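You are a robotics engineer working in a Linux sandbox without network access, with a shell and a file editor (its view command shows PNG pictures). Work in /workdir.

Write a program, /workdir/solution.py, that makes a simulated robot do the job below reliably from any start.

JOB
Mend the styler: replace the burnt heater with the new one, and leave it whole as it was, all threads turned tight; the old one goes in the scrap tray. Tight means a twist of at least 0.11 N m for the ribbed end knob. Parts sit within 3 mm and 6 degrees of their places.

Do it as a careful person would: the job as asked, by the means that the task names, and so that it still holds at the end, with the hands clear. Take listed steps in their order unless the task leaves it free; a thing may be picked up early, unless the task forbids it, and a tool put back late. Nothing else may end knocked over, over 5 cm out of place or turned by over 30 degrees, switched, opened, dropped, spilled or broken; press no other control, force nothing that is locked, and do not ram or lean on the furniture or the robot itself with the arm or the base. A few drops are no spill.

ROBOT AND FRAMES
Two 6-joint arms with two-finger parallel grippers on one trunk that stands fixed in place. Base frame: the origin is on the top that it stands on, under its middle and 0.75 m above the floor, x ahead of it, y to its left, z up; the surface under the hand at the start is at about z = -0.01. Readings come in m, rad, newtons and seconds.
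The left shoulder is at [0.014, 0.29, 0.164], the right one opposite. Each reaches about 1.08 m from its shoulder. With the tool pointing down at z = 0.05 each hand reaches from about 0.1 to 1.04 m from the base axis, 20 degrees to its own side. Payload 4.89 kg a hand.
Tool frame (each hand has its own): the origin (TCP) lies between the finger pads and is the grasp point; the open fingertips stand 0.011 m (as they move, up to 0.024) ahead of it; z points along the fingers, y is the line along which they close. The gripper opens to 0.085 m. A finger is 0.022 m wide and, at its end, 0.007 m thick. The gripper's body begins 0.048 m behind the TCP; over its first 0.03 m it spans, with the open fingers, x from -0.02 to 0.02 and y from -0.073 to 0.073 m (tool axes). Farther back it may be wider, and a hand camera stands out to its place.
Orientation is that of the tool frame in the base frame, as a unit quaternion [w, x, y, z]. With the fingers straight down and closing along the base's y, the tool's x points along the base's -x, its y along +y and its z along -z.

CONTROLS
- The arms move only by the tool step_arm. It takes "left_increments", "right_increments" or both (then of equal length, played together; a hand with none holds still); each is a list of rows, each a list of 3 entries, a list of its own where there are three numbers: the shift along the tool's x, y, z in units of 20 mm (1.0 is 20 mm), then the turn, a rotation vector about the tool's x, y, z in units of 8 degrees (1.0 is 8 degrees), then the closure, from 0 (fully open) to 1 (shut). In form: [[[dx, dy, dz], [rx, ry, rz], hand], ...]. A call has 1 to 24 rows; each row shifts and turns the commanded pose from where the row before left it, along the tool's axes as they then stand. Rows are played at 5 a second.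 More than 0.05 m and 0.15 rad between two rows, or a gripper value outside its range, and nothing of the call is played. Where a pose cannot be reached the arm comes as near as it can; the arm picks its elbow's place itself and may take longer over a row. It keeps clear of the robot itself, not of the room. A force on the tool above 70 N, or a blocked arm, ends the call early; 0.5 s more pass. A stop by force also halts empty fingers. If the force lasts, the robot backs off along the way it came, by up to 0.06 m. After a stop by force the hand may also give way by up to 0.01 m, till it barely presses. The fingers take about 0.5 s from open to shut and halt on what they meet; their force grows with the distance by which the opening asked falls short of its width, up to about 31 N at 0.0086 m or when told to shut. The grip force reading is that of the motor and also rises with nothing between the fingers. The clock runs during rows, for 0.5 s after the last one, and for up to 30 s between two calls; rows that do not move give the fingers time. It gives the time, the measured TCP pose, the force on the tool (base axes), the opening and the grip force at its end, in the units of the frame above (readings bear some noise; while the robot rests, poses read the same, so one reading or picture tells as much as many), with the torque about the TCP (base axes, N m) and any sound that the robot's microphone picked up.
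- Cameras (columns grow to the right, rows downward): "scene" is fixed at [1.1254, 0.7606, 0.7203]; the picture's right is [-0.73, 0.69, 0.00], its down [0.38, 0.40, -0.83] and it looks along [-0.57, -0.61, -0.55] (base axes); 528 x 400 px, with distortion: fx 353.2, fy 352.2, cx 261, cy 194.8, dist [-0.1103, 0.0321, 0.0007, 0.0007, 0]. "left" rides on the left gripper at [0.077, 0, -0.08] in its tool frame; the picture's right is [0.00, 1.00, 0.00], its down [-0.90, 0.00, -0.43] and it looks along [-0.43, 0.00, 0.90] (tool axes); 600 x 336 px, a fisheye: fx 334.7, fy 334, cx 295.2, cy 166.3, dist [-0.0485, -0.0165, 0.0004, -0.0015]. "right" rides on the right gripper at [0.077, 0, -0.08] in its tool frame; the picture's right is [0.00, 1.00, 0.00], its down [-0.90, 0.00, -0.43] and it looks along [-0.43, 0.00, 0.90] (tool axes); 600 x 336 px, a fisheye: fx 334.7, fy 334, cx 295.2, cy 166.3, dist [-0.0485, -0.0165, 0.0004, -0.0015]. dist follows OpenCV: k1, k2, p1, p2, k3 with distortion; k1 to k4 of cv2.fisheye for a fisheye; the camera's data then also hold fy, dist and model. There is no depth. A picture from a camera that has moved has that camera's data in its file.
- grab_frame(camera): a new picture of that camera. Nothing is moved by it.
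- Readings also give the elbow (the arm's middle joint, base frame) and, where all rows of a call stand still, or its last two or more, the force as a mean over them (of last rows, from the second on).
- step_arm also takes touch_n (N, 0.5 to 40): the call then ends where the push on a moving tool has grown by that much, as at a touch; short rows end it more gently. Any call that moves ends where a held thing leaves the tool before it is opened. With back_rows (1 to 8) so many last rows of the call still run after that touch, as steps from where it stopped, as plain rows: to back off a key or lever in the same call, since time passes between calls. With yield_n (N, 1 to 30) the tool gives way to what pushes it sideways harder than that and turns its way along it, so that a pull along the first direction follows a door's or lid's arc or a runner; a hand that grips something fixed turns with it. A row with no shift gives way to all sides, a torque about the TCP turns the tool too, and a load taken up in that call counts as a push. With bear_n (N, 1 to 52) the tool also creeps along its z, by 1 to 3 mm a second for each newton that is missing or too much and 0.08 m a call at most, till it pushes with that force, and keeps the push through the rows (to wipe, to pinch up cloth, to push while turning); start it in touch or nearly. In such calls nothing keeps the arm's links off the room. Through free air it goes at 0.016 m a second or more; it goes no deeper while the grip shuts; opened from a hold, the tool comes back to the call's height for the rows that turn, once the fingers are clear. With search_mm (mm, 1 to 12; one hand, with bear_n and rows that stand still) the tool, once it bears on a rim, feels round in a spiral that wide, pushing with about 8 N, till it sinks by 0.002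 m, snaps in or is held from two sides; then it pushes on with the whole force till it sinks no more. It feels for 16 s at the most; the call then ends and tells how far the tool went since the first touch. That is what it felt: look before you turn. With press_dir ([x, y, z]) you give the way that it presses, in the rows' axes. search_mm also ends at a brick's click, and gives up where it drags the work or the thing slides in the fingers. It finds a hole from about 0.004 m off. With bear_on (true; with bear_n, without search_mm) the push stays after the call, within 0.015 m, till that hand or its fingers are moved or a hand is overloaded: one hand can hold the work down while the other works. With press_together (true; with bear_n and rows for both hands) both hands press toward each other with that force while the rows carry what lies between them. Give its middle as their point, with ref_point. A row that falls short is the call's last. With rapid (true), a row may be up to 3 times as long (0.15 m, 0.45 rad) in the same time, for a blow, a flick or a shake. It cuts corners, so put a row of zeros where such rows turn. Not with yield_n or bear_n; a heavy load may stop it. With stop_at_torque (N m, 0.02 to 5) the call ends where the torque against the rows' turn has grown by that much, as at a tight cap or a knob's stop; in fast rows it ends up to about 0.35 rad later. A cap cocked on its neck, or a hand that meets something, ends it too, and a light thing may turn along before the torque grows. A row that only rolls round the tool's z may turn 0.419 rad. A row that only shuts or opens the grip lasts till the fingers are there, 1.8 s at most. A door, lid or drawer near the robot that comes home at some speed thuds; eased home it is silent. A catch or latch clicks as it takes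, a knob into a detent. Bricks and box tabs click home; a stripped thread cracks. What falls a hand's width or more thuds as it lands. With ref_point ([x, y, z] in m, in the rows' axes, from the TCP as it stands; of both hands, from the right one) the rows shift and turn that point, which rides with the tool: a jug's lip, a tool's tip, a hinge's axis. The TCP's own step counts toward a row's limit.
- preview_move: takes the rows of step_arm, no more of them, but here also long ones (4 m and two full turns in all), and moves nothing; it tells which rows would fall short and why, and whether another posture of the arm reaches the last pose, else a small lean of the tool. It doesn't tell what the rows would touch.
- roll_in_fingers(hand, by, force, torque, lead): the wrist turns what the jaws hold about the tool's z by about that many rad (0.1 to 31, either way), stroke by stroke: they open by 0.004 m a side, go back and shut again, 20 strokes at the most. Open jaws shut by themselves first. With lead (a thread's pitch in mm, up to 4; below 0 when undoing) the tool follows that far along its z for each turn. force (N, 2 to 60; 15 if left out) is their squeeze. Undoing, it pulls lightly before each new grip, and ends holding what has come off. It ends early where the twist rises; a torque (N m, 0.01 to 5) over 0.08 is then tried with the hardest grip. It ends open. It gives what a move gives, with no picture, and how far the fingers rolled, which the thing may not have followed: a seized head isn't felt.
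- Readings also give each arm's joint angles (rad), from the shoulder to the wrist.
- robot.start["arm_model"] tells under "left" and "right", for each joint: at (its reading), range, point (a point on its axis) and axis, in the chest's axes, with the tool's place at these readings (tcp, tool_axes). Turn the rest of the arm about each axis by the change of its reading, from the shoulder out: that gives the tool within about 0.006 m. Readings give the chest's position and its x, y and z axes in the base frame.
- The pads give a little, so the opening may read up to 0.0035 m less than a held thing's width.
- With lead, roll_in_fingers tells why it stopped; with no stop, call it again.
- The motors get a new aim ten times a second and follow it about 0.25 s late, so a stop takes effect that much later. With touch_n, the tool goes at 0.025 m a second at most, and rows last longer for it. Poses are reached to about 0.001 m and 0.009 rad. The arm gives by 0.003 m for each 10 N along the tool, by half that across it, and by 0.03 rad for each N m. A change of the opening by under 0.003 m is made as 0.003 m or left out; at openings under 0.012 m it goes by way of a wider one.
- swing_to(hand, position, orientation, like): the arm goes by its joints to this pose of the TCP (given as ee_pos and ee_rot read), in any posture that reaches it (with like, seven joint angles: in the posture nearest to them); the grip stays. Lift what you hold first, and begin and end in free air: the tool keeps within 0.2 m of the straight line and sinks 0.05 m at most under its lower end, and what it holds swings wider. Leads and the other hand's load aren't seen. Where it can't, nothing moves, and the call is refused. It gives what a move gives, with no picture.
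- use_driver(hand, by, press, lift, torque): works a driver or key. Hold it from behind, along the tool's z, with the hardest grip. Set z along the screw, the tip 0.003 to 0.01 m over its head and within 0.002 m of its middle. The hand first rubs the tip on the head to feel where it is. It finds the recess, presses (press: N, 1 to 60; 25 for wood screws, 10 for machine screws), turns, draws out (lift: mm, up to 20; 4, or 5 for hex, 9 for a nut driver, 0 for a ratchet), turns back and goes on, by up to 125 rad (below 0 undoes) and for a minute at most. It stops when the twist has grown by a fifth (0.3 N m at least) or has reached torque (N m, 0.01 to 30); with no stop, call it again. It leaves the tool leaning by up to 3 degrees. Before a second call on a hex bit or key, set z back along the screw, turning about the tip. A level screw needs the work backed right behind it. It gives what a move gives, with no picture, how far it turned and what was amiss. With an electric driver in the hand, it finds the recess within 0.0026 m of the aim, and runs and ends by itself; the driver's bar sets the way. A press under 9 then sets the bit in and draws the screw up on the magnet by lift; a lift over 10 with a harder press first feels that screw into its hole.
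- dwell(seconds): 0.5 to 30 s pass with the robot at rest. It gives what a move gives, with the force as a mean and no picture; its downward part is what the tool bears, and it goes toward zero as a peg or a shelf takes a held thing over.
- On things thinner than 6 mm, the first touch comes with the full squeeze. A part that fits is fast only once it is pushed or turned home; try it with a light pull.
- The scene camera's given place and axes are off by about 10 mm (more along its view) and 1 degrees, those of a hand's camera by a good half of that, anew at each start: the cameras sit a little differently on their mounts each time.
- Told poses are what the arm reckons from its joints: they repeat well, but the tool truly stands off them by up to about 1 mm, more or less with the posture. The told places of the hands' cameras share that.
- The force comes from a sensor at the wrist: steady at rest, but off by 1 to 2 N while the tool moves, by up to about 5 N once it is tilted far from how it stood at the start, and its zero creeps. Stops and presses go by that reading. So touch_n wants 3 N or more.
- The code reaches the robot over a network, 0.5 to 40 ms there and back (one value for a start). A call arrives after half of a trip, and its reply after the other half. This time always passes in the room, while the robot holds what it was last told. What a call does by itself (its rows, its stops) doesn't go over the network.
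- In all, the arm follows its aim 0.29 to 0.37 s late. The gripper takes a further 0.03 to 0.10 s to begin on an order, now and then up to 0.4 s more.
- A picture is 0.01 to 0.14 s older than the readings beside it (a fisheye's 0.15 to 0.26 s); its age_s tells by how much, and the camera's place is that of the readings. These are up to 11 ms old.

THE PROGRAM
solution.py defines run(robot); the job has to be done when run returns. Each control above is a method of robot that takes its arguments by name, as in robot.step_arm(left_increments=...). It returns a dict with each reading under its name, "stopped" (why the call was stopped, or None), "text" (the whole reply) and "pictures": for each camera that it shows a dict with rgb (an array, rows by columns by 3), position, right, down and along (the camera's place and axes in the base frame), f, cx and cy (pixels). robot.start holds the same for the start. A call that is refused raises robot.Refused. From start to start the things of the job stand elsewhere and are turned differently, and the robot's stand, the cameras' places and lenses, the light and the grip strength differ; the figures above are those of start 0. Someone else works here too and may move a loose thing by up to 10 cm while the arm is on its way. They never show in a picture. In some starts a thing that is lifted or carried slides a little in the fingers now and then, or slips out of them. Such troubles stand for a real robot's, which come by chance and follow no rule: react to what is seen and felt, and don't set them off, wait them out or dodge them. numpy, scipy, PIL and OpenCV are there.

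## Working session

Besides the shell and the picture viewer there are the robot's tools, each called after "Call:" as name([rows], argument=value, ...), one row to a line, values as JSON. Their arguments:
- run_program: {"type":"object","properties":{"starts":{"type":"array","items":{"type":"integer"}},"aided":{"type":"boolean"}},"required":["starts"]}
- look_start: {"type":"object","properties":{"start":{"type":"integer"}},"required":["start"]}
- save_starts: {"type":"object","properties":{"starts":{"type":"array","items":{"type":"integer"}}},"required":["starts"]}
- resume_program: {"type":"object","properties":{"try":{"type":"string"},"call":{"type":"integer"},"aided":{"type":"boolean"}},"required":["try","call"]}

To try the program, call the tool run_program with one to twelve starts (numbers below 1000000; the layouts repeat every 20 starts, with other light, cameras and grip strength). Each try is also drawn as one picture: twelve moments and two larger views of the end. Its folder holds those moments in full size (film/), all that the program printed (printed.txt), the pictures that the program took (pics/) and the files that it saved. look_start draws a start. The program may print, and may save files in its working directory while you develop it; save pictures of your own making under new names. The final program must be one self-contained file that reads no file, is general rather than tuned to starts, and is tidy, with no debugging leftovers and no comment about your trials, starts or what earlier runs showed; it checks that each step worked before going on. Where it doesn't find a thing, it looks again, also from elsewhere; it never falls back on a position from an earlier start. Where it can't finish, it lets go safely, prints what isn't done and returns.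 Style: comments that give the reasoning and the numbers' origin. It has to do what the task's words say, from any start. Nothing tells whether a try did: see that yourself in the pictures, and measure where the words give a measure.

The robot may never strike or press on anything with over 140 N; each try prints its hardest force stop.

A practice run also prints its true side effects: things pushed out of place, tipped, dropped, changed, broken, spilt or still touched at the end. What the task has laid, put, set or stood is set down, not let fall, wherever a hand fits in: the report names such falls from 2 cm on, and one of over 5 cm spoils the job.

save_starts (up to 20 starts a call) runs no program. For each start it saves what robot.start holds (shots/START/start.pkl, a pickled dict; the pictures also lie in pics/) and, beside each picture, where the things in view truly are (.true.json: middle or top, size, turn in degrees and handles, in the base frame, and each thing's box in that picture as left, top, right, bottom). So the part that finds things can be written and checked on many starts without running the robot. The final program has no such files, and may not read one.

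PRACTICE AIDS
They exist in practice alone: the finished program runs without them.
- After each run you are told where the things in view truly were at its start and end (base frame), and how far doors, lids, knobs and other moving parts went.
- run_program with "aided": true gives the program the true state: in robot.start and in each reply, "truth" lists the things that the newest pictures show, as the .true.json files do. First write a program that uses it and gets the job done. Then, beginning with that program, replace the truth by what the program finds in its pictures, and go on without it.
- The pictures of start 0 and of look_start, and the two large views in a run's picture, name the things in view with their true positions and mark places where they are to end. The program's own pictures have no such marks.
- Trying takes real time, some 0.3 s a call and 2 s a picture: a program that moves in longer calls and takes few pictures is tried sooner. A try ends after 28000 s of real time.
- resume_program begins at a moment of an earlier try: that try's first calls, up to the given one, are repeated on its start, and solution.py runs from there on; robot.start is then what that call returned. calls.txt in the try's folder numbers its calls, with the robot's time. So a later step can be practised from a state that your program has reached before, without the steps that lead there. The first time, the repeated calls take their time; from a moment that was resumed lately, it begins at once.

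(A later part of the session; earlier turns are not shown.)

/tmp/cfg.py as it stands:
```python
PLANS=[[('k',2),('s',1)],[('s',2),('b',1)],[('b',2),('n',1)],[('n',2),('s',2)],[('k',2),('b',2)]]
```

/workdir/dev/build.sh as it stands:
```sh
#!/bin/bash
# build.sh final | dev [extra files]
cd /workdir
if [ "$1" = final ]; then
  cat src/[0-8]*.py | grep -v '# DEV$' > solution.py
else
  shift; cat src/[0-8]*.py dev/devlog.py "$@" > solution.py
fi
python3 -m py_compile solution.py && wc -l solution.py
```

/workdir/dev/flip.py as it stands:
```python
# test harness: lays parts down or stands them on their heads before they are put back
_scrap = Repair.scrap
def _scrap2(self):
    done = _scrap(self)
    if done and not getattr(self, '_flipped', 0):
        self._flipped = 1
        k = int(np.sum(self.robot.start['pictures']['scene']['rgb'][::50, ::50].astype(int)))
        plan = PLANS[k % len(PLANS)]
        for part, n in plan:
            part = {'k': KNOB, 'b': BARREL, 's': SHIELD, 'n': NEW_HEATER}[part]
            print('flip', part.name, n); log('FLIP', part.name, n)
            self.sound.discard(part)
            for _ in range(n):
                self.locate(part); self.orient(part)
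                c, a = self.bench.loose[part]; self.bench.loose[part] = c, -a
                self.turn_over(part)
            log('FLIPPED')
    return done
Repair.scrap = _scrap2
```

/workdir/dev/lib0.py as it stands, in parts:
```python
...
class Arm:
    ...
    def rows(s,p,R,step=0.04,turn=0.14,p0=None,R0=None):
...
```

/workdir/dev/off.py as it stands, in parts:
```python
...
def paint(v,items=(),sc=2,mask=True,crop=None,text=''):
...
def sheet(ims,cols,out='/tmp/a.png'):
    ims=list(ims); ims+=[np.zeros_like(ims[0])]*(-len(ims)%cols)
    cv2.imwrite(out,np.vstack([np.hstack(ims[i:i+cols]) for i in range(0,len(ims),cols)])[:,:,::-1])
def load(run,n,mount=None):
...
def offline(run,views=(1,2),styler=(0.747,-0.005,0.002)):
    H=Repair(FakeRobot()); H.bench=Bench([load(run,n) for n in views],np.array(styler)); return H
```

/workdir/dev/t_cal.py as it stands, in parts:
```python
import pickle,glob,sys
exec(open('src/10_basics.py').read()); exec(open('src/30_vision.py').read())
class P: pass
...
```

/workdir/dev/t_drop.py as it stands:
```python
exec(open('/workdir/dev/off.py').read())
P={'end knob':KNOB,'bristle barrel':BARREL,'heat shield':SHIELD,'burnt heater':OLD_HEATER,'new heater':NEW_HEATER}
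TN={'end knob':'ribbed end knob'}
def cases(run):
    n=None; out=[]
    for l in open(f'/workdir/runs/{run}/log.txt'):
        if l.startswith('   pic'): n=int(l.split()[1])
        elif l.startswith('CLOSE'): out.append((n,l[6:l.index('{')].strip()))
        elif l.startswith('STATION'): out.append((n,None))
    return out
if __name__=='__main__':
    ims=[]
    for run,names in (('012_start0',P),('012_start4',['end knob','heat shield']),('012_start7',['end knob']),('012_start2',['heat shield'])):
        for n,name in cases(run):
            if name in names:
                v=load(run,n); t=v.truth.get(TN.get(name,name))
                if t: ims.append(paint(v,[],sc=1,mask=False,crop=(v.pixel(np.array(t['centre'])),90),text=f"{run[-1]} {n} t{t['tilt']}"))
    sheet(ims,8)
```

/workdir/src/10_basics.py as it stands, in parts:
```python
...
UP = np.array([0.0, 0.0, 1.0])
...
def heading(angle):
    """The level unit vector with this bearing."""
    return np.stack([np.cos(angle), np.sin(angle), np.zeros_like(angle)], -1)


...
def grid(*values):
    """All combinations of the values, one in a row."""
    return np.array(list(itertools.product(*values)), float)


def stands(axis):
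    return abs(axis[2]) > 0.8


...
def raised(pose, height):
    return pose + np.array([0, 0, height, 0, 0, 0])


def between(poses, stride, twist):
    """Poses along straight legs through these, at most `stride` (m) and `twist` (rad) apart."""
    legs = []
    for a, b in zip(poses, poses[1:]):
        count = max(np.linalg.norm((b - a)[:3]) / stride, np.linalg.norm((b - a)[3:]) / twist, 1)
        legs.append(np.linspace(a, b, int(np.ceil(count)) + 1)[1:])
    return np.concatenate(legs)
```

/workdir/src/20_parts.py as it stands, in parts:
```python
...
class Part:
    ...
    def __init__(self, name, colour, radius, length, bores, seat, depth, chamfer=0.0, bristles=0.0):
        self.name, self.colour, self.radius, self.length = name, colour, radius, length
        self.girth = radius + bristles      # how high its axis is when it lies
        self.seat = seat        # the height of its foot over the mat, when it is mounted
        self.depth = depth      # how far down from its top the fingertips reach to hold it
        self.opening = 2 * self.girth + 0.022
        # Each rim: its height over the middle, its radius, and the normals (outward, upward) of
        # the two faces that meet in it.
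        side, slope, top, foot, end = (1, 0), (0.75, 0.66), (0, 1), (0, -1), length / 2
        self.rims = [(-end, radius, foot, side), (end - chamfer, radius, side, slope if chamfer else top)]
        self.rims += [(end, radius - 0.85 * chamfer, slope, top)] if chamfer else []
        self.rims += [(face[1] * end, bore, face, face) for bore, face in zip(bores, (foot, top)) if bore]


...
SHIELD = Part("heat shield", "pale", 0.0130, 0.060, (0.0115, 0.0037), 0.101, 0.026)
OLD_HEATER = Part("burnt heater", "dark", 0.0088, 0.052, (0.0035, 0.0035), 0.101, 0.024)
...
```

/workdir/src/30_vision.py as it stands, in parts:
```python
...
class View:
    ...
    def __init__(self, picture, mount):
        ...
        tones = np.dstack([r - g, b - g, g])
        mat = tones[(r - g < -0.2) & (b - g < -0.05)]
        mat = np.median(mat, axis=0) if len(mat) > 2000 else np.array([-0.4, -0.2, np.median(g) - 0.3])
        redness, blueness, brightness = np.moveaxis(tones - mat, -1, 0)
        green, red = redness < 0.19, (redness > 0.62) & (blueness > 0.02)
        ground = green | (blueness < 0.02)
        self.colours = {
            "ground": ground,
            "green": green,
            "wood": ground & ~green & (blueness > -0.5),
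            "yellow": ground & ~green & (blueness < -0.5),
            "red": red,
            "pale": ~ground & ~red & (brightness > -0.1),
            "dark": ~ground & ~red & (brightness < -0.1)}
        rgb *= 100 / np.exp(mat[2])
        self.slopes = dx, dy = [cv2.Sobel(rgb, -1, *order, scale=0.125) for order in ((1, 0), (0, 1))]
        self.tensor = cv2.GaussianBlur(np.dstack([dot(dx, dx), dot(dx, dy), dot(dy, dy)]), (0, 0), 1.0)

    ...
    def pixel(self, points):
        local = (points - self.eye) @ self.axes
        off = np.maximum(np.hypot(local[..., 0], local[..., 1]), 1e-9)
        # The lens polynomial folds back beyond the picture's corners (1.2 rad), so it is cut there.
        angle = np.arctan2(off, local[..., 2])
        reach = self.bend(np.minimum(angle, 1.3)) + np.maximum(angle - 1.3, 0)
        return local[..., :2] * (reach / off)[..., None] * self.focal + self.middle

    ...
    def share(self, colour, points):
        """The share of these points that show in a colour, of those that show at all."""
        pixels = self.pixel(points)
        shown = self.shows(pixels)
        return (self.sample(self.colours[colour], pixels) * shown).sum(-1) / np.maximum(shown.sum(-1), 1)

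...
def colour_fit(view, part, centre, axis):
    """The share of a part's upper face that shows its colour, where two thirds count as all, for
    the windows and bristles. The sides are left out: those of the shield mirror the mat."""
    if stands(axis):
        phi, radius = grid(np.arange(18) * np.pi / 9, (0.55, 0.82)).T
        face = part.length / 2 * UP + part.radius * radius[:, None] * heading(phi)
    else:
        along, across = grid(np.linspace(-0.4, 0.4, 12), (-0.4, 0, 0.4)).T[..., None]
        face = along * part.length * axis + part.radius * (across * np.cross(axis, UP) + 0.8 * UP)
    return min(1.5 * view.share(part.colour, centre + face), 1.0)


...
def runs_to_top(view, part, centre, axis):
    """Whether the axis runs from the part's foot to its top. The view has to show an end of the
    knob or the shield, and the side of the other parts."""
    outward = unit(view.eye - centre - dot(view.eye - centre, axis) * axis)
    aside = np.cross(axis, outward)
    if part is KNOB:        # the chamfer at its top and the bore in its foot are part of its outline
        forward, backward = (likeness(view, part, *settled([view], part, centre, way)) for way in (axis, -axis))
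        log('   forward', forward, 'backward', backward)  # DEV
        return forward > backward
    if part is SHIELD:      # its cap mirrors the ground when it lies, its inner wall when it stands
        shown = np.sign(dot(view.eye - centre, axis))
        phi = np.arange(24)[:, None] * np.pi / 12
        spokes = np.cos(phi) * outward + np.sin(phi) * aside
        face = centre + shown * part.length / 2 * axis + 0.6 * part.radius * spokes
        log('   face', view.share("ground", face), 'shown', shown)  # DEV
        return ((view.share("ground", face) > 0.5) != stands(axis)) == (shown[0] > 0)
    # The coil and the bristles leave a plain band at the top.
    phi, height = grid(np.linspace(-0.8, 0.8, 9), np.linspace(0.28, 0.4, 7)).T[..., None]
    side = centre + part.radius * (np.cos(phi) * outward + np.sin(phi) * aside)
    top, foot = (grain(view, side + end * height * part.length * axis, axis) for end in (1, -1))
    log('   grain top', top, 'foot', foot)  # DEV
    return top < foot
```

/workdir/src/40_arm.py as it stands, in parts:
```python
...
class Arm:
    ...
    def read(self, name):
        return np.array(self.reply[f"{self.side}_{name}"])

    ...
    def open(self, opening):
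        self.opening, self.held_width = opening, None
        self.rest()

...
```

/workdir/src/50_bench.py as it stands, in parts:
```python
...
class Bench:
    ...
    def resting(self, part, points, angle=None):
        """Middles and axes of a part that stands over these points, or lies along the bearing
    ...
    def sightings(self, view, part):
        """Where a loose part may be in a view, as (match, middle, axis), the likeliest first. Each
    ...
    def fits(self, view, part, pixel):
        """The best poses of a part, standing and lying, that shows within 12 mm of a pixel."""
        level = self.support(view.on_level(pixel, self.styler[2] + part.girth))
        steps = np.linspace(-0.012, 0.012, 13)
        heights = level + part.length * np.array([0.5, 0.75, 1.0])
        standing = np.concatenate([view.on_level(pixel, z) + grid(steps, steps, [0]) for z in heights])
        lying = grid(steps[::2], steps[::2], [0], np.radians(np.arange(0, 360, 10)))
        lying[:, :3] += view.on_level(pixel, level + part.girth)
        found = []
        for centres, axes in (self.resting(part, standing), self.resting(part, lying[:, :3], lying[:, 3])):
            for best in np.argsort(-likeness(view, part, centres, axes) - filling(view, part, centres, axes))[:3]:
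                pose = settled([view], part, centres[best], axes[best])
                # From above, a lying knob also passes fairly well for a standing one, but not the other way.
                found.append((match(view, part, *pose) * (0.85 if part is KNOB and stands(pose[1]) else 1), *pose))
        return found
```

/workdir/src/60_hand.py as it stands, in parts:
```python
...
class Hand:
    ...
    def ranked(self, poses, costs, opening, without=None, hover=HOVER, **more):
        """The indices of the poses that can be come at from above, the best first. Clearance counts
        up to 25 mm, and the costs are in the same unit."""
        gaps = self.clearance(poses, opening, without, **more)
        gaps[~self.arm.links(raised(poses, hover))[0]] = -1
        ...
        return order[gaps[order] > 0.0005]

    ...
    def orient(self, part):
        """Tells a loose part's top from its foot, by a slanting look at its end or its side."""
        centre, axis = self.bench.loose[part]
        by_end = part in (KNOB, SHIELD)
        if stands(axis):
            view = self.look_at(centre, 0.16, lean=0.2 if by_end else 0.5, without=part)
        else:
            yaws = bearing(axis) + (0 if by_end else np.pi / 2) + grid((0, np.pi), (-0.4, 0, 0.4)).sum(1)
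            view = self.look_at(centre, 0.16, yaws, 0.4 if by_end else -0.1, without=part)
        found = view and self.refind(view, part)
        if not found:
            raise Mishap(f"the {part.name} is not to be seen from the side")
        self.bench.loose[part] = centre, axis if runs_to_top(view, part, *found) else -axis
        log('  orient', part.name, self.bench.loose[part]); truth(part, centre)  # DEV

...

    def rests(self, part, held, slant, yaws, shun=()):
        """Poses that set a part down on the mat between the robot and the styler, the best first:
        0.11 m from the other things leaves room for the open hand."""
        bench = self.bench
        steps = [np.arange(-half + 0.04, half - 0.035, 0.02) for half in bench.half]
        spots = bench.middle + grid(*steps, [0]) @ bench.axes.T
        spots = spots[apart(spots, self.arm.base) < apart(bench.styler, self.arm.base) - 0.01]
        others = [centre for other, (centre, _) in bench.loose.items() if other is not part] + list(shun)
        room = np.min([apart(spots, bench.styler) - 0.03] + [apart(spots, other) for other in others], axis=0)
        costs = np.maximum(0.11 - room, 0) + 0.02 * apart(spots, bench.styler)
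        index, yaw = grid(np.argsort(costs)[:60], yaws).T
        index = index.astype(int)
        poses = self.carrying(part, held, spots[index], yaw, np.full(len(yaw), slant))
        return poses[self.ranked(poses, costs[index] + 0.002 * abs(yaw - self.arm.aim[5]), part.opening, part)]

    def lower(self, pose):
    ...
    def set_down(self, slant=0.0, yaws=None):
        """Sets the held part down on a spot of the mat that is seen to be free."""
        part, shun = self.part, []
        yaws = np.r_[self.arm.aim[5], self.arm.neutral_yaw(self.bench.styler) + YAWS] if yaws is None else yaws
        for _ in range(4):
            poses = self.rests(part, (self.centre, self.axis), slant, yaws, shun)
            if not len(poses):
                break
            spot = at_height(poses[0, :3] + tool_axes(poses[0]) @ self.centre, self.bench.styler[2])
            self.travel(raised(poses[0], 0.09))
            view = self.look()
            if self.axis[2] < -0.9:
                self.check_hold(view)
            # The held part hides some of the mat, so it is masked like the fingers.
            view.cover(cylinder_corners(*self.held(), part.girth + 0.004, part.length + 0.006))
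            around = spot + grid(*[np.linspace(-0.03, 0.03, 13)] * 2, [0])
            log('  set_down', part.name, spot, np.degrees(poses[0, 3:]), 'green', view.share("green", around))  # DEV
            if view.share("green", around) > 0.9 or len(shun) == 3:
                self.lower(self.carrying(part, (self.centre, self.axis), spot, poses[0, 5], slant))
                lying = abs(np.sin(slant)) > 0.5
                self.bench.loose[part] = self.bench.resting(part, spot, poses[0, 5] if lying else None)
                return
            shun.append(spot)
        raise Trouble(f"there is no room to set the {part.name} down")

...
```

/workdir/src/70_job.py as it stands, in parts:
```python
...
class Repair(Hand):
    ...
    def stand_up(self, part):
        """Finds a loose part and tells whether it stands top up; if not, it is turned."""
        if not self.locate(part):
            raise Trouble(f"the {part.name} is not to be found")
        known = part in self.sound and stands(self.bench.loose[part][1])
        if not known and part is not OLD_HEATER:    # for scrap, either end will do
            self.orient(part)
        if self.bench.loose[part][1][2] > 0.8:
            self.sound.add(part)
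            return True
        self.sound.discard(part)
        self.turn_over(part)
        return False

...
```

View /tmp/a.png

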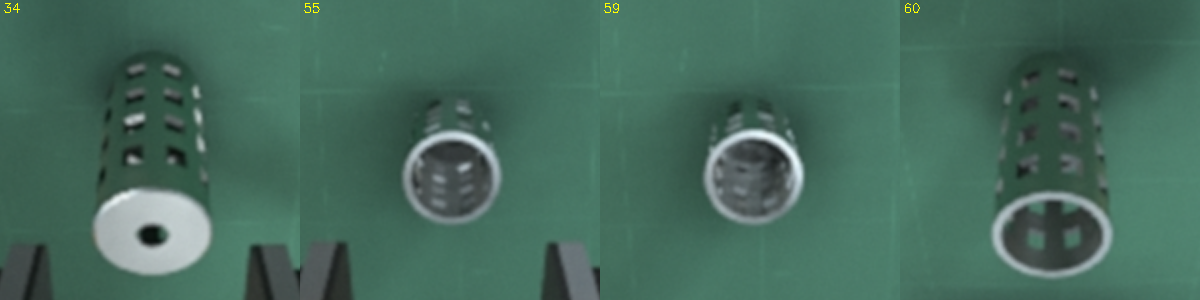

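```bash
cd /workdir && cat > dev/ed.py <<'EOF'
class Ed:
    def __init__(s,p): s.p='/workdir/src/'+p; s.s=open(s.p).read()
    def rep(s,a,b):
        assert s.s.count(a)==1,(a,s.s.count(a)); s.s=s.s.replace(a,b); open(s.p,'w').write(s.s); return s
EOF
python3 - <<'EOF'
exec(open('/workdir/dev/ed.py').read())
Ed('10_basics.py').rep('''        count = max(np.linalg.norm((b - a)[:3]) / stride, np.linalg.norm((b - a)[3:]) / twist, 1)
''','''        way = b - a
        count = max(np.linalg.norm(way[:3]) / stride, (np.linalg.norm(way[3:5]) + abs(way[5])) / twist, 1)
''')
Ed('20_parts.py').rep('''        self.girth = radius + bristles ''','''        self.bores = bores                  # the radii of the holes in its foot and its top
        self.girth = radius + bristles ''').rep('''        self.seat = seat        # the''','''        self.seat = seat                    # the''').rep('''        self.depth = depth      # how''','''        self.depth = depth                  # how''')
e=Ed('30_vision.py')
e.rep('''        phi, radius = grid(np.arange(18) * np.pi / 9, (0.55, 0.82)).T
        face = part.length / 2 * UP + part.radius * radius[:, None] * heading(phi)
''','''        radii = np.maximum(part.radius * np.array([0.55, 0.82]), part.bores[int(axis[2] > 0)] + 0.0007)
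        phi, radius = grid(np.arange(18) * np.pi / 9, radii).T
        face = part.length / 2 * UP + radius[:, None] * heading(phi)
''')
e.rep("# its cap mirrors the ground when it lies, its inner wall when it stands","# its open foot looks dark; its cap mirrors the light, or the ground when it lies")
e.rep('''        return ((view.share("ground", face) > 0.5) != stands(axis)) == (shown[0] > 0)
''','''        return (view.share("pale" if stands(axis) else "ground", face) > 0.5) == (shown[0] > 0)
''')
e=Ed('50_bench.py')
e.rep('''        for centres, axes in (self.resting(part, standing), self.resting(part, lying[:, :3], lying[:, 3])):
''','''        middles, ups = self.resting(part, standing)
        for centres, axes in ((middles, ups), (middles, -ups), self.resting(part, lying[:, :3], lying[:, 3])):
''')
e.rep("The best poses of a part, standing and lying, that shows within 12 mm of a pixel.","The best poses of a part, on either end and lying, that shows within 12 mm of a pixel.")
e=Ed('60_hand.py')
e.rep('''    def rests(self, part, held, slant, yaws, shun=()):
        """Poses that set a part down on the mat between the robot and the styler, the best first:
        0.11 m from the other things leaves room for the open hand."""
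''','''    def rests(self, part, held, slant, yaws, shun=(), slack=0.0):
        """Poses that set a part down on the mat between the robot and the styler, the best first:
        0.11 m from the other things leaves room for the open hand. By `slack` the hand may meet the
        mat before the part does."""
''')
e.rep('''        return poses[self.ranked(poses, costs[index] + 0.002 * abs(yaw - self.arm.aim[5]), part.opening, part)]
''','''        costs = costs[index] + 0.002 * abs(yaw - self.arm.aim[5])
        return poses[self.ranked(raised(poses, slack), costs, part.opening, part)]
''')
e.rep("            poses = self.rests(part, (self.centre, self.axis), slant, yaws, shun)\n","            # A part never sits in the fingers quite as planned, hence the slack.\n            poses = self.rests(part, (self.centre, self.axis), slant, yaws, shun, slack=0.003)\n")
e=Ed('70_job.py')
e.rep('''        known = part in self.sound and stands(self.bench.loose[part][1])
        if not known and part is not OLD_HEATER:    # for scrap, either end will do
            self.orient(part)
''','''        centre, axis = self.bench.loose[part]
        if stands(axis) and (part in self.sound or part is OLD_HEATER):     # for scrap, either end will do
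            self.bench.loose[part] = centre, UP
        elif part is not OLD_HEATER:
            self.orient(part)
''')
EOF
cat > /tmp/t3.py <<'EOF'
exec(open('/workdir/dev/off.py').read())
H=offline('017_start111'); B=H.bench
for n in (33,34,55,59,60):
    v=load('017_start111',n); s=B.sightings(v,SHIELD)
    print(n,[(round(float(a),2),b.round(4).tolist(),round(float(c[2]),1)) for a,b,c in s[:1]+s[3:4]], runs_to_top(v,SHIELD,s[0][1],UP), runs_to_top(v,SHIELD,s[0][1],-UP))
EOF
python3 /tmp/t3.py; sed -n 1,60p dev/t_match.py
```

```text
33 [(0.77, [0.5368, -0.031, 0.0319], -1.0), (0.69, [0.5368, -0.0309, 0.0319], 1.0)] True False
34 [(0.76, [0.5371, -0.0309, 0.0318], -1.0), (0.75, [0.5371, -0.0309, 0.0318], 1.0)] True False
55 [(0.75, [0.5974, 0.0104, 0.032], -1.0), (0.25, [0.5996, 0.0112, 0.032], 1.0)] False True
59 [(0.78, [0.5974, 0.0107, 0.032], -1.0), (0.39, [0.5973, 0.0107, 0.0321], 1.0)] False True
60 [(0.72, [0.5977, 0.0104, 0.032], -1.0), (0.17, [0.5975, 0.0104, 0.0321], 1.0)] False True
exec(open('/workdir/dev/t_drop.py').read().split("if __name__")[0])
import time, multiprocessing as mp
def pics(run,keys=('  inspect','CLOSE','STATION','  sighting')):
    n=None; out=[]
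    for l in open(f'/workdir/runs/{run}/log.txt'):
        if l.startswith('   pic'): n=int(l.split()[1])
        elif l.startswith(keys) and n not in [o[0] for o in out]: out.append((n,l))
    return out
def styler_of(run):
    for l in open(f'/workdir/runs/{run}/log.txt'):
        if l.startswith('calibrated'):
            x=np.array(re.findall(r'\[([^\]]*)\]',l)[2].split(),float); return x-0.182*UP
def work(run):
    H=offline(run,styler=styler_of(run)); B=H.bench; rows=[]
    for n,l in pics(run):
        for name,part in P.items():
            if not (name in l or l.startswith('STATION')): continue
            v=load(run,n); t=v.truth.get(TN.get(name,name)); t0=time.time()
            B.loose={}
            for o,op in P.items():
                q=v.truth.get(TN.get(o,o))
                if q and q['centre'][2]<0.05 and abs(q['tilt']-90)>45: B.loose[op]=(np.array(q['centre']),UP)
            S=B.sightings(v,part); dt=time.time()-t0
            c=np.array(t['centre']) if t else None
            loose=t is not None and c[2]<0.09 and apart(c,B.styler)>0.01
            good=[s for s in S if loose and np.linalg.norm(s[1]-c)<0.006 and stands(s[2])==(abs(t['tilt']-90)>45)]
            near=[s for s in S if loose and np.linalg.norm(s[1]-c)<0.04 and stands(s[2])!=(abs(t['tilt']-90)>45)]
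            far=[s for s in S if not loose or np.linalg.norm(s[1]-c)>=0.04]
            f=lambda L:round(float(L[0][0]),2) if L else 0
            rows.append(dict(run=run,n=n,name=name,kind=l.split()[0],tilt=t['tilt'] if loose else None,good=f(good),near=f(near),far=f(far),farat=far[0][1:] if far else None,
                 err=((good[0][1]-c)*1e3).round(1) if good else None,dt=dt,shown=bool(loose and v.shows(v.pixel(c))),c=c))
    return rows
if __name__=='__main__':
    runs=[os.path.basename(d) for pat in sys.argv[1:] for d in sorted(glob.glob('/workdir/runs/'+pat))]
    rows=sum(mp.Pool(2).map(work,runs,1),[]); pickle.dump(rows,open('/tmp/rows.pkl','wb'))
    for name in P:
        for st in (True,False):
            for kind in (('inspect','CLOSE'),('STATION','sighting')):
                R=[r for r in rows if r['name']==name and r['tilt'] is not None and (abs(r['tilt']-90)>45)==st and r['kind'] in kind and r['shown']]
                if R: print(name.ljust(15),'stand' if st else 'lie  ',kind[0].ljust(8),len(R),'good',np.percentile([r['good'] for r in R],[0,10,50]).round(2),'near',np.percentile([r['near'] for r in R],[50,90,100]).round(2),'wrong',sum(r['near']>r['good'] for r in R),'maxerr',np.max([abs(r['err']) for r in R if r['err'] is not None] or [0],0))
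        R=[r for r in rows if r['name']==name]
        print('   far',np.percentile([r['far'] for r in R],[50,90,97,100]).round(2),'time',np.percentile([r['dt'] for r in R],[50,100]).round(1))
```

```bash
cd /workdir && time python3 dev/t_match.py '012_*' '014_start1*' '015_*' '017_start11*'
```

```text
end knob        stand inspect  31 good [0.58 0.6  0.65] near [0.48 0.53 0.64] wrong 0 maxerr [1.5 2.  0.8]
end knob        stand STATION  17 good [0.62 0.64 0.71] near [0.56 0.59 0.6 ] wrong 0 maxerr [4.  3.7 0.8]
end knob        lie   inspect  12 good [0.49 0.5  0.62] near [0.4  0.42 0.47] wrong 0 maxerr [1.7 2.7 0.6]
end knob        lie   STATION  14 good [0.47 0.52 0.61] near [0.55 0.58 0.62] wrong 3 maxerr [4.3 3.6 0.6]
   far [0. 0. 0. 0.] time [0.8 0.9]
bristle barrel  stand inspect  27 good [0.32 0.46 0.53] near [0.25 0.34 0.51] wrong 0 maxerr [1.6 1.7 0.8]
bristle barrel  stand STATION  13 good [0.42 0.47 0.52] near [0.26 0.34 0.37] wrong 0 maxerr [2.5 1.9 0.6]
bristle barrel  lie   inspect  18 good [0.31 0.4  0.48] near [0.1  0.16 0.21] wrong 0 maxerr [2.3 1.6 0.7]
bristle barrel  lie   STATION  16 good [0.34 0.36 0.46] near [0.18 0.28 0.35] wrong 0 maxerr [2.7 4.5 0.8]
   far [0.06 0.16 0.19 0.39] time [1.4 3. ]
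heat shield     stand inspect  41 good [0.64 0.67 0.77] near [0.1  0.28 0.32] wrong 0 maxerr [1.7 1.5 0.8]
heat shield     stand STATION  10 good [0.68 0.69 0.77] near [0.07 0.27 0.3 ] wrong 0 maxerr [3.9 2.7 0.7]
heat shield     lie   inspect  19 good [0.   0.48 0.54] near [0.07 0.18 0.19] wrong 1 maxerr [1.5 2.7 0.8]
heat shield     lie   STATION  25 good [0.   0.26 0.39] near [0.19 0.26 0.33] wrong 2 maxerr [4.1 5.8 0.8]
   far [0.   0.21 0.33 0.82] time [0.8 5.3]
burnt heater    stand inspect  8 good [0.   0.46 0.78] near [0.36 0.52 0.55] wrong 1 maxerr [1.2 1.  0.5]
burnt heater    stand STATION  8 good [0.57 0.62 0.68] near [0.23 0.33 0.33] wrong 0 maxerr [2.4 1.4 0.3]
burnt heater    lie   inspect  17 good [0.34 0.41 0.51] near [0.13 0.29 0.33] wrong 0 maxerr [1.6 1.  0.7]
burnt heater    lie   STATION  17 good [0.   0.33 0.55] near [0.21 0.37 0.4 ] wrong 0 maxerr [3.9 3.7 0.6]
   far [0.13 0.28 0.4  0.55] time [1.4 5. ]
new heater      stand inspect  40 good [0.84 0.87 0.9 ] near [0.24 0.28 0.3 ] wrong 0 maxerr [1.2 1.4 1. ]
new heater      stand STATION  48 good [0.   0.68 0.79] near [0.32 0.45 0.75] wrong 1 maxerr [2.3 2.4 0.9]
new heater      lie   inspect  5 good [0.69 0.7  0.72] near [0.27 0.42 0.43] wrong 0 maxerr [0.7 1.3 0.7]
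new heater      lie   STATION  3 good [0.51 0.52 0.56] near [0.23 0.24 0.24] wrong 0 maxerr [0.9 0.3 0.4]
   far [0.   0.34 0.45 0.54] time [0.7 3.6]
real	4m15.586s
user	7m43.968s
sys	0m19.639s
```

```bash
cd /workdir && python3 - <<'EOF'
import pickle,numpy as np
np.set_printoptions(precision=3,suppress=True)
for r in pickle.load(open('/tmp/rows.pkl','rb')):
    close=r['kind'] in('inspect','CLOSE')
    if (r['far']>0.3 and (close or r['far']>r['good'])) or (r['tilt'] is not None and r['shown'] and close and (r['good']<0.36 or r['near']>r['good']-0.03)):
        print(r['run'],r['n'],r['name'],r['kind'],'tilt',r['tilt'],'good',r['good'],'near',r['near'],'far',r['far'],r['farat'][0] if r['farat'] else '',round(float(r['farat'][1][2])) if r['farat'] else '','true',r['c'])
EOF
dev/build.sh dev /tmp/cfg.py dev/flip.py
```

```text
012_start0 37 heat shield CLOSE tilt 90 good 0 near 0.13 far 0   true [ 0.662 -0.112  0.015]
012_start0 39 heat shield CLOSE tilt 90 good 0.46 near 0.05 far 0.42 [0.431 0.249 0.003] 0 true [ 0.662 -0.112  0.015]
012_start0 40 burnt heater CLOSE tilt 90 good 0.49 near 0.3 far 0.55 [ 0.579 -0.168  0.011] 0 true [ 0.531 -0.073  0.011]
012_start1 40 heat shield CLOSE tilt 90 good 0.54 near 0.07 far 0.49 [0.945 0.22  0.003] 0 true [ 0.711 -0.104  0.015]
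012_start1 45 burnt heater CLOSE tilt 0 good 0.0 near 0.44 far 0.29 [ 0.704 -0.12   0.011] 0 true [ 0.486 -0.055  0.028]
012_start1 46 burnt heater CLOSE tilt 0 good 0.83 near 0 far 0.39 [ 0.455 -0.026  0.011] 0 true [ 0.486 -0.055  0.028]
012_start2 33 bristle barrel CLOSE tilt 90 good 0.31 near 0.07 far 0.17 [ 0.473 -0.11   0.025] 0 true [ 0.503 -0.173  0.024]
012_start2 39 heat shield CLOSE tilt 90 good 0.59 near 0.08 far 0.31 [0.69  0.052 0.033] -1 true [ 0.6   -0.138  0.015]
012_start2 40 burnt heater CLOSE tilt 90 good 0.47 near 0.22 far 0.38 [ 0.487 -0.2    0.012] 0 true [ 0.458 -0.094  0.011]
012_start4 25 new heater STATION tilt 0 good 0 near 0.24 far 0.34 [ 0.694 -0.185  0.01 ] 0 true [ 0.541 -0.153  0.028]
012_start4 33 bristle barrel CLOSE tilt 0 good 0.32 near 0.3 far 0.05 [ 0.618 -0.222  0.037] 1 true [ 0.514 -0.212  0.037]
012_start7 37 heat shield CLOSE tilt 0 good 0.66 near 0.27 far 0.82 [0.319 0.217 0.004] 0 true [ 0.658 -0.117  0.032]
012_start7 42 burnt heater CLOSE tilt 90 good 0.56 near 0 far 0.41 [ 0.491 -0.055  0.011] 0 true [ 0.402 -0.016 -0.001]
014_start11 27 new heater inspect tilt 0 good 0.94 near 0.27 far 0.37 [ 0.593 -0.272 -0.001] 0 true [0.639 0.018 0.028]
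014_start18 38 bristle barrel inspect tilt 90 good 0.55 near 0.17 far 0.39 [0.773 0.219 0.012] 0 true [ 0.648 -0.192  0.024]
015_start5 30 burnt heater inspect tilt 90 good 0.34 near 0.29 far 0.0 [ 0.604 -0.248  0.016] 1 true [0.898 0.069 0.011]
1482 solution.py
```

```bash
cd /workdir && cat > /tmp/t3.py <<'EOF'
exec(open('/workdir/dev/t_match.py').read().split("if __name__")[0])
ims=[]
for r in pickle.load(open('/tmp/rows.pkl','rb')):
    if (r['run'],r['n']) in (('012_start7',37),('012_start0',39),('012_start1',40),('014_start18',38),('014_start11',27),('012_start4',25)) and r['far']>0.3:
        v=load(r['run'],r['n']); ims.append(paint(v,[(P[r['name']],*r['farat'])],sc=1,mask=False,text=f"{r['run']} {r['n']} {r['name']} {r['far']}"))
sheet(ims,2)
EOF
python3 /tmp/t3.py && echo ok
```

```text
Traceback (most recent call last):
  File "/tmp/t3.py", line 1, in <module>
    exec(open('/workdir/dev/t_match.py').read().split("if __name__")[0])
    ~~~~^^^^^^^^^^^^^^^^^^^^^^^^^^^^^^^^^^^^^^^^^^^^^^^^^^^^^^^^^^^^^^^^
  File "<string>", line 1
    exec(open('/workdir/dev/t_drop.py').read().split("
                                                     ^
SyntaxError: unterminated string literal (detected at line 1)
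```

```bash
cd /workdir && sed -i '1s|.*|__name__="x"; exec(open("/workdir/dev/t_match.py").read())|' /tmp/t3.py && python3 /tmp/t3.py && echo ok
```

```text
ok
```

View /tmp/a.png

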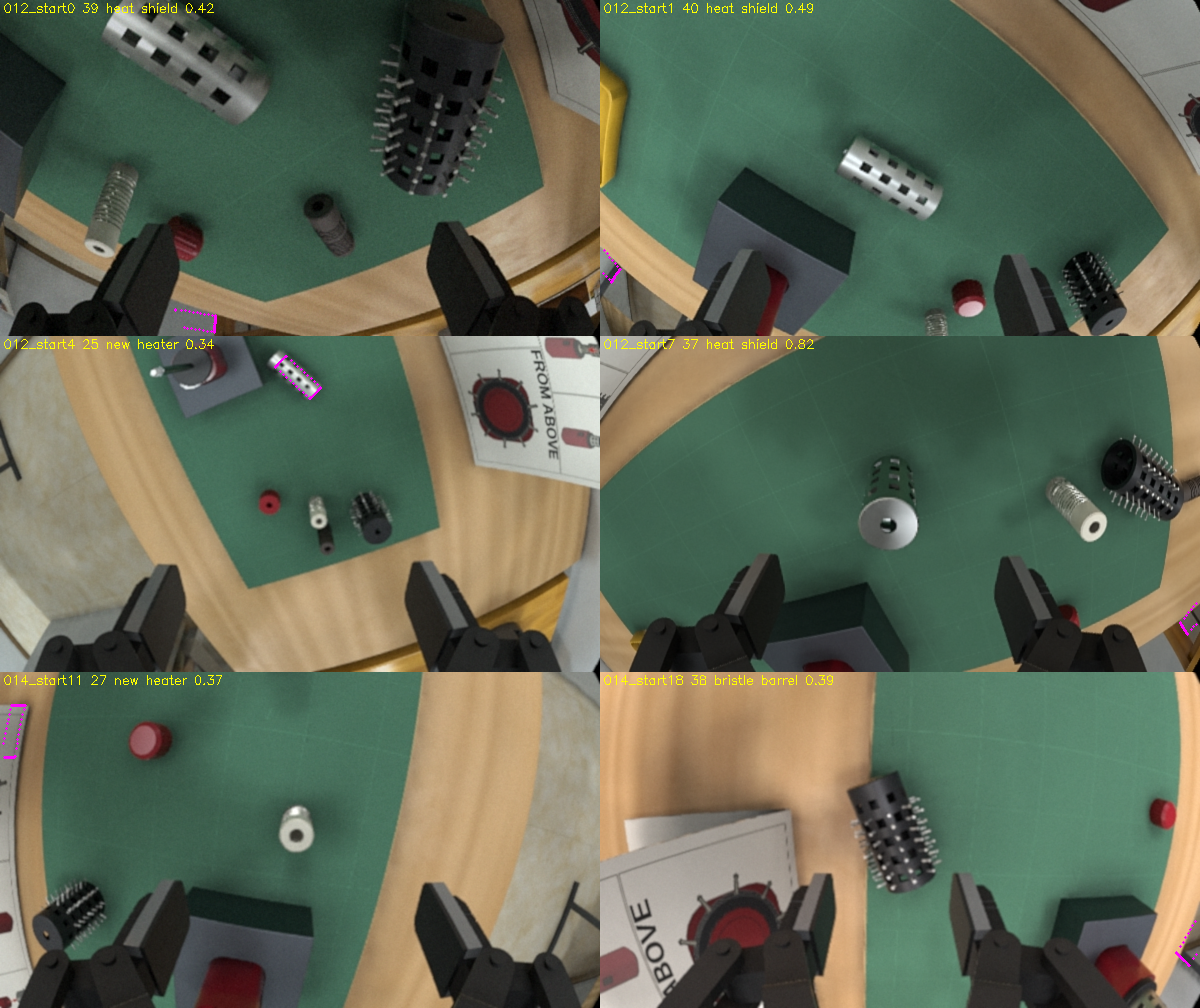

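Call:
run_program(starts=[100,102,104,106,108,109,111,113], aided=true)

```text
start 100: the program ran to its end; ended at 706 s after 450 calls; force stops 0; side effects: none; picture: runs/018_start100/film.png
truly, at the start (base frame, m): new heater middle [0.646, -0.012, 0.028], turned -33.0 degrees; bristle barrel middle [0.747, -0.005, 0.138], turned 180.0 degrees; ribbed end knob middle [0.747, -0.005, 0.184], turned 180.0 degrees; scrap tray top [0.972, 0.0, 0.006], turned 180.0 degrees; styler leaflet middle [0.726, -0.331, 0.123], turned 178.0 degrees; styler handle middle [0.747, -0.005, 0.096], turned 180.0 degrees
truly, at the end (base frame, m): new heater middle [0.747, -0.005, 0.129], turned -58.0 degrees; bristle barrel middle [0.747, -0.005, 0.138], turned -169.0 degrees; ribbed end knob middle [0.747, -0.005, 0.184], turned 98.0 degrees; burnt heater middle [0.956, -0.009, 0.015], turned -56.0 degrees; scrap tray top [0.972, 0.0, 0.006], turned 180.0 degrees; styler handle middle [0.747, -0.005, 0.096], turned 179.0 degrees; green work board middle [0.747, -0.06, 0.019], turned 180.0 degrees; styler leaflet middle [0.726, -0.331, 0.123], turned 178.0 degrees
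flip new heater 2
flip heat shield 2
Trying again: the fingers did not meet the bristle barrel.
The styler is mended.

start 102: the program ran to its end; ended at 758 s after 471 calls; force stops 0; side effects: none; picture: runs/018_start102/film.png
truly, at the start (base frame, m): new heater middle [0.579, 0.031, 0.028], turned -146.0 degrees; bristle barrel middle [0.747, -0.005, 0.138], turned 180.0 degrees; ribbed end knob middle [0.747, -0.005, 0.184], turned 180.0 degrees; scrap tray top [0.972, 0.0, 0.006], turned 180.0 degrees; styler leaflet middle [0.808, -0.339, 0.123], turned -176.0 degrees
truly, at the end (base frame, m): new heater middle [0.747, -0.006, 0.129], turned -61.0 degrees; bristle barrel middle [0.747, -0.005, 0.138], turned 178.0 degrees; ribbed end knob middle [0.747, -0.005, 0.184], turned 91.0 degrees; burnt heater middle [0.959, -0.013, 0.015], turned -53.0 degrees; scrap tray top [0.972, 0.0, 0.006], turned 180.0 degrees; styler handle middle [0.747, -0.005, 0.096], turned 179.0 degrees; green work board middle [0.747, -0.06, 0.019], turned 180.0 degrees
flip new heater 2
flip heat shield 2
Trying again: the part has left the fingers.
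The styler is mended.

start 104: the program ran to its end; ended at 651 s after 422 calls; force stops 0; side effects: none; picture: runs/018_start104/film.png
truly, at the start (base frame, m): new heater middle [0.541, -0.153, 0.028], turned -32.0 degrees; bristle barrel middle [0.747, -0.105, 0.138], turned 180.0 degrees; ribbed end knob middle [0.747, -0.105, 0.184], turned 180.0 degrees; scrap tray top [0.972, -0.1, 0.006], turned 180.0 degrees; styler leaflet middle [0.728, -0.465, 0.123], turned -176.0 degrees; styler handle middle [0.747, -0.105, 0.096], turned 180.0 degrees; green work board middle [0.747, -0.16, 0.019], turned 180.0 degrees
truly, at the end (base frame, m): new heater middle [0.747, -0.106, 0.129], turned -36.0 degrees; bristle barrel middle [0.747, -0.105, 0.138], turned 179.0 degrees; ribbed end knob middle [0.747, -0.105, 0.184], turned 120.0 degrees; burnt heater middle [0.967, -0.116, 0.015], turned -39.0 degrees; scrap tray top [0.972, -0.1, 0.006], turned 180.0 degrees; styler handle middle [0.747, -0.105, 0.096], turned 179.0 degrees; green work board middle [0.747, -0.16, 0.019], turned 180.0 degrees; styler leaflet middle [0.728, -0.465, 0.123], turned -176.0 degrees
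flip end knob 2
flip heat shield 1
The styler is mended.

start 106: the program ran to its end; ended at 698 s after 450 calls; force stops 0; side effects: none; picture: runs/018_start106/film.png
truly, at the start (base frame, m): new heater middle [0.771, -0.084, 0.028], turned -149.0 degrees; bristle barrel middle [0.747, -0.005, 0.138], turned 180.0 degrees; ribbed end knob middle [0.747, -0.005, 0.184], turned 180.0 degrees; scrap tray top [0.972, 0.0, 0.006], turned 180.0 degrees
truly, at the end (base frame, m): heat shield middle [0.747, -0.005, 0.133], turned 179.0 degrees; bristle barrel middle [0.747, -0.006, 0.138], turned -70.0 degrees; ribbed end knob middle [0.747, -0.005, 0.184], turned 13.0 degrees; burnt heater middle [0.961, -0.007, 0.015], turned -66.0 degrees; scrap tray top [0.972, 0.0, 0.006], turned 180.0 degrees; styler handle middle [0.747, -0.005, 0.096], turned 179.0 degrees; green work board middle [0.747, -0.06, 0.019], turned 180.0 degrees; styler leaflet middle [0.711, -0.335, 0.123], turned -177.0 degrees
flip end knob 2
flip bristle barrel 2
Trying again: the bristle barrel is not to be seen from the side.
The styler is mended.

start 108: the program ran to its end; ended at 757 s after 478 calls; force stops 0; side effects: none; picture: runs/018_start108/film.png
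truly, at the start (base frame, m): new heater middle [0.547, 0.007, 0.028], turned 2.0 degrees; bristle barrel middle [0.747, -0.005, 0.138], turned 180.0 degrees; ribbed end knob middle [0.747, -0.005, 0.184], turned 180.0 degrees; scrap tray top [0.972, 0.0, 0.006], turned 180.0 degrees
truly, at the end (base frame, m): new heater middle [0.747, -0.004, 0.129], turned 178.0 degrees; bristle barrel middle [0.747, -0.005, 0.138], turned -180.0 degrees; ribbed end knob middle [0.747, -0.005, 0.184], turned 95.0 degrees; burnt heater middle [0.957, -0.009, 0.015], turned -48.0 degrees; scrap tray top [0.972, 0.0, 0.006], turned 180.0 degrees; styler handle middle [0.747, -0.005, 0.096], turned 179.0 degrees; green work board middle [0.747, -0.06, 0.019], turned 180.0 degrees; styler leaflet middle [0.697, -0.369, 0.123], turned -173.0 degrees
flip new heater 2
flip heat shield 2
The styler is mended.

start 109: the program ran to its end; ended at 493 s after 318 calls; force stops 0; side effects: none; picture: runs/018_start109/film.png
truly, at the start (base frame, m): new heater middle [0.646, -0.07, 0.028], turned -100.0 degrees; bristle barrel middle [0.747, -0.005, 0.138], turned 180.0 degrees; ribbed end knob middle [0.747, -0.005, 0.184], turned 180.0 degrees; scrap tray top [0.972, 0.0, 0.006], turned 180.0 degrees; styler handle middle [0.747, -0.005, 0.096], turned 180.0 degrees; green work board middle [0.747, -0.06, 0.019], turned 180.0 degrees
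truly, at the end (base frame, m): new heater middle [0.747, -0.004, 0.129], turned -110.0 degrees; bristle barrel middle [0.747, -0.005, 0.138], turned -179.0 degrees; ribbed end knob middle [0.747, -0.005, 0.184], turned 96.0 degrees; burnt heater middle [0.96, -0.014, 0.015], turned -37.0 degrees; scrap tray top [0.972, 0.0, 0.006], turned 180.0 degrees; styler handle middle [0.747, -0.005, 0.096], turned 179.0 degrees; green work board middle [0.747, -0.06, 0.019], turned 180.0 degrees
flip bristle barrel 2
Trying again: there is no free way for the arm.
The styler is mended.

start 111: the program ran to its end; ended at 694 s after 450 calls; force stops 0; side effects: none; picture: runs/018_start111/film.png
truly, at the start (base frame, m): new heater middle [0.639, 0.018, 0.028], turned 52.0 degrees; heat shield middle [0.747, -0.005, 0.133], turned 180.0 degrees; bristle barrel middle [0.747, -0.005, 0.138], turned 180.0 degrees; ribbed end knob middle [0.747, -0.005, 0.184], turned 180.0 degrees; scrap tray top [0.972, 0.0, 0.006], turned 180.0 degrees; styler leaflet middle [0.769, -0.37, 0.123], turned 175.0 degrees; styler handle middle [0.747, -0.005, 0.096], turned 180.0 degrees
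truly, at the end (base frame, m): new heater middle [0.747, -0.006, 0.129], turned 14.0 degrees; heat shield middle [0.746, -0.005, 0.133], turned -141.0 degrees; bristle barrel middle [0.746, -0.005, 0.138], turned 179.0 degrees; ribbed end knob middle [0.747, -0.006, 0.184], turned 100.0 degrees; burnt heater middle [0.962, -0.017, 0.015], turned -40.0 degrees; scrap tray top [0.972, 0.0, 0.006], turned 180.0 degrees; styler handle middle [0.747, -0.006, 0.096], turned 179.0 degrees; green work board middle [0.747, -0.06, 0.019], turned 180.0 degrees
flip new heater 2
flip heat shield 2
The styler is mended.

start 113: the program ran to its end; ended at 681 s after 422 calls; force stops 0; side effects: none; picture: runs/018_start113/film.png
truly, at the start (base frame, m): new heater middle [0.696, -0.092, 0.028], turned -81.0 degrees; bristle barrel middle [0.747, -0.005, 0.138], turned -180.0 degrees; ribbed end knob middle [0.747, -0.005, 0.184], turned -180.0 degrees; scrap tray top [0.972, 0.0, 0.006], turned -180.0 degrees; styler leaflet middle [0.764, -0.361, 0.123], turned -171.0 degrees
truly, at the end (base frame, m): new heater middle [0.747, -0.005, 0.129], turned 177.0 degrees; bristle barrel middle [0.747, -0.005, 0.138], turned -178.0 degrees; ribbed end knob middle [0.747, -0.005, 0.184], turned -163.0 degrees; burnt heater middle [0.953, -0.01, 0.015], turned -58.0 degrees; scrap tray top [0.972, 0.0, 0.006], turned 180.0 degrees; styler handle middle [0.747, -0.005, 0.096], turned 179.0 degrees; green work board middle [0.747, -0.06, 0.019], turned 180.0 degrees
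flip end knob 2
flip heat shield 1
The styler is mended.
```

```bash
cd /workdir; for d in runs/018_*; do echo -n "$d: "; grep -A1 '  on rod' $d/log.txt | grep TRUE | tail -4 | awk '{printf "%s %s t%s; ", $2,$3,$(NF-2)}'; echo; done; grep -B7 'MISHAP there is no free' runs/018_start109/log.txt | sed 's/ miss .* F / F /; s/ T \[.*\] w / w /' | cut -c1-170;  grep -v '^   play' runs/018_start106/log.txt | grep -B5 -A7 'MISHAP' | sed 's/array//g; s/np.False_/L/g; s/np.True_/S/g'| cut -c1-170
```

```text
runs/018_start100: new heater t0; heat shield t0; bristle barrel t0; end knob t0; 
runs/018_start102: new heater t0; heat shield t0; bristle barrel t0; end knob t0; 
runs/018_start104: new heater t0; heat shield t0; bristle barrel t0; end knob t0; 
runs/018_start106: new heater t0; heat shield t0; bristle barrel t0; end knob t0; 
runs/018_start108: new heater t0; heat shield t0; bristle barrel t0; end knob t0; 
runs/018_start109: new heater t0; heat shield t0; bristle barrel t0; end knob t0; 
runs/018_start111: new heater t0; heat shield t0; bristle barrel t0; end knob t0; 
runs/018_start113: new heater t0; heat shield t0; bristle barrel t0; end knob t0; 
   play r 3 {} at [ 0.7592 -0.146   0.0847 -0.3229  0.2885 -2.3022] F [1.1 0.7 0.5] w 0.0448 t 241.3 
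   play r 13 {} at [ 0.5914 -0.1758  0.1154  0.8381 -0.7742 -2.3228] F [-0.2 -0.2 -1.8] w 0.0448 t 244.7 
   pic 28
  set_down bristle barrel [ 0.5972 -0.1687  0.0014] [  47.623   -44.5131 -133.0668] green 0.0
   play r 5 {} at [ 0.4713 -0.1362  0.1156  0.8381 -0.7742 -2.3228] F [ 0.1  0.3 -1.9] w 0.0448 t 247.7 
   pic 29
  set_down bristle barrel [ 0.477  -0.129   0.0014] [  47.623   -44.5131 -133.0668] green 0.0
MISHAP there is no free way for the arm
  inspect bristle barrel [ 0.6565 -0.1697  0.0379] [(0.62, [0.653, -0.173, 0.025], L), (0.5, [0.657, -0.17, 0.038], S)]
      TRUE bristle barrel err [ -4.4  -2.  -12.2] at [0.657, -0.171, 0.037] tilt 0 yaw -66.0
   pic 64
  refind bristle barrel 0.0876 0.0876 (([ 0.6544, -0.1708,  0.0248]), ([-0.0742, -0.9972, -0.0129]))
      TRUE bristle barrel err [ -2.6   0.2 -12.2] at [0.657, -0.171, 0.037] tilt 0 yaw -66.0
MISHAP the bristle barrel is not to be seen from the side
   pic 65
  inspect bristle barrel [ 0.6526 -0.173   0.0248] [(0.44, [0.657, -0.17, 0.038], S), (0.39, [0.677, -0.18, 0.025], L)]
      TRUE bristle barrel err [-0.3  0.9  0.9] at [0.657, -0.171, 0.037] tilt 0 yaw -66.0
   pic 66
  refind bristle barrel 0.5352 0.5353 (([ 0.6573, -0.1702,  0.0378]), ([0.0002, 0.0001, 1.    ]))
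      TRUE bristle barrel err [0.3 0.8 0.8] at [0.657, -0.171, 0.037] tilt 0 yaw -66.0
   grain top 2.8665 foot 13.0096
```

```bash
cd /workdir && python3 - <<'EOF'
exec(open('/workdir/dev/ed.py').read())
Ed('30_vision.py').rep('''            "green": green,
''','''            "things": ~ground,
            "green": green,
''')
e=Ed('60_hand.py')
e.rep('''\'green', view.share("green", around))''','''\'things', view.share("things", around))''')
e.rep('''if view.share("green", around) > 0.9 or''','''if view.share("things", around) < 0.08 or''')
EOF
grep -n '"wood"' src/*.py; dev/build.sh dev
```

```text
src/30_vision.py:34:            "wood": ground & ~green & (blueness > -0.5),
1463 solution.py
```

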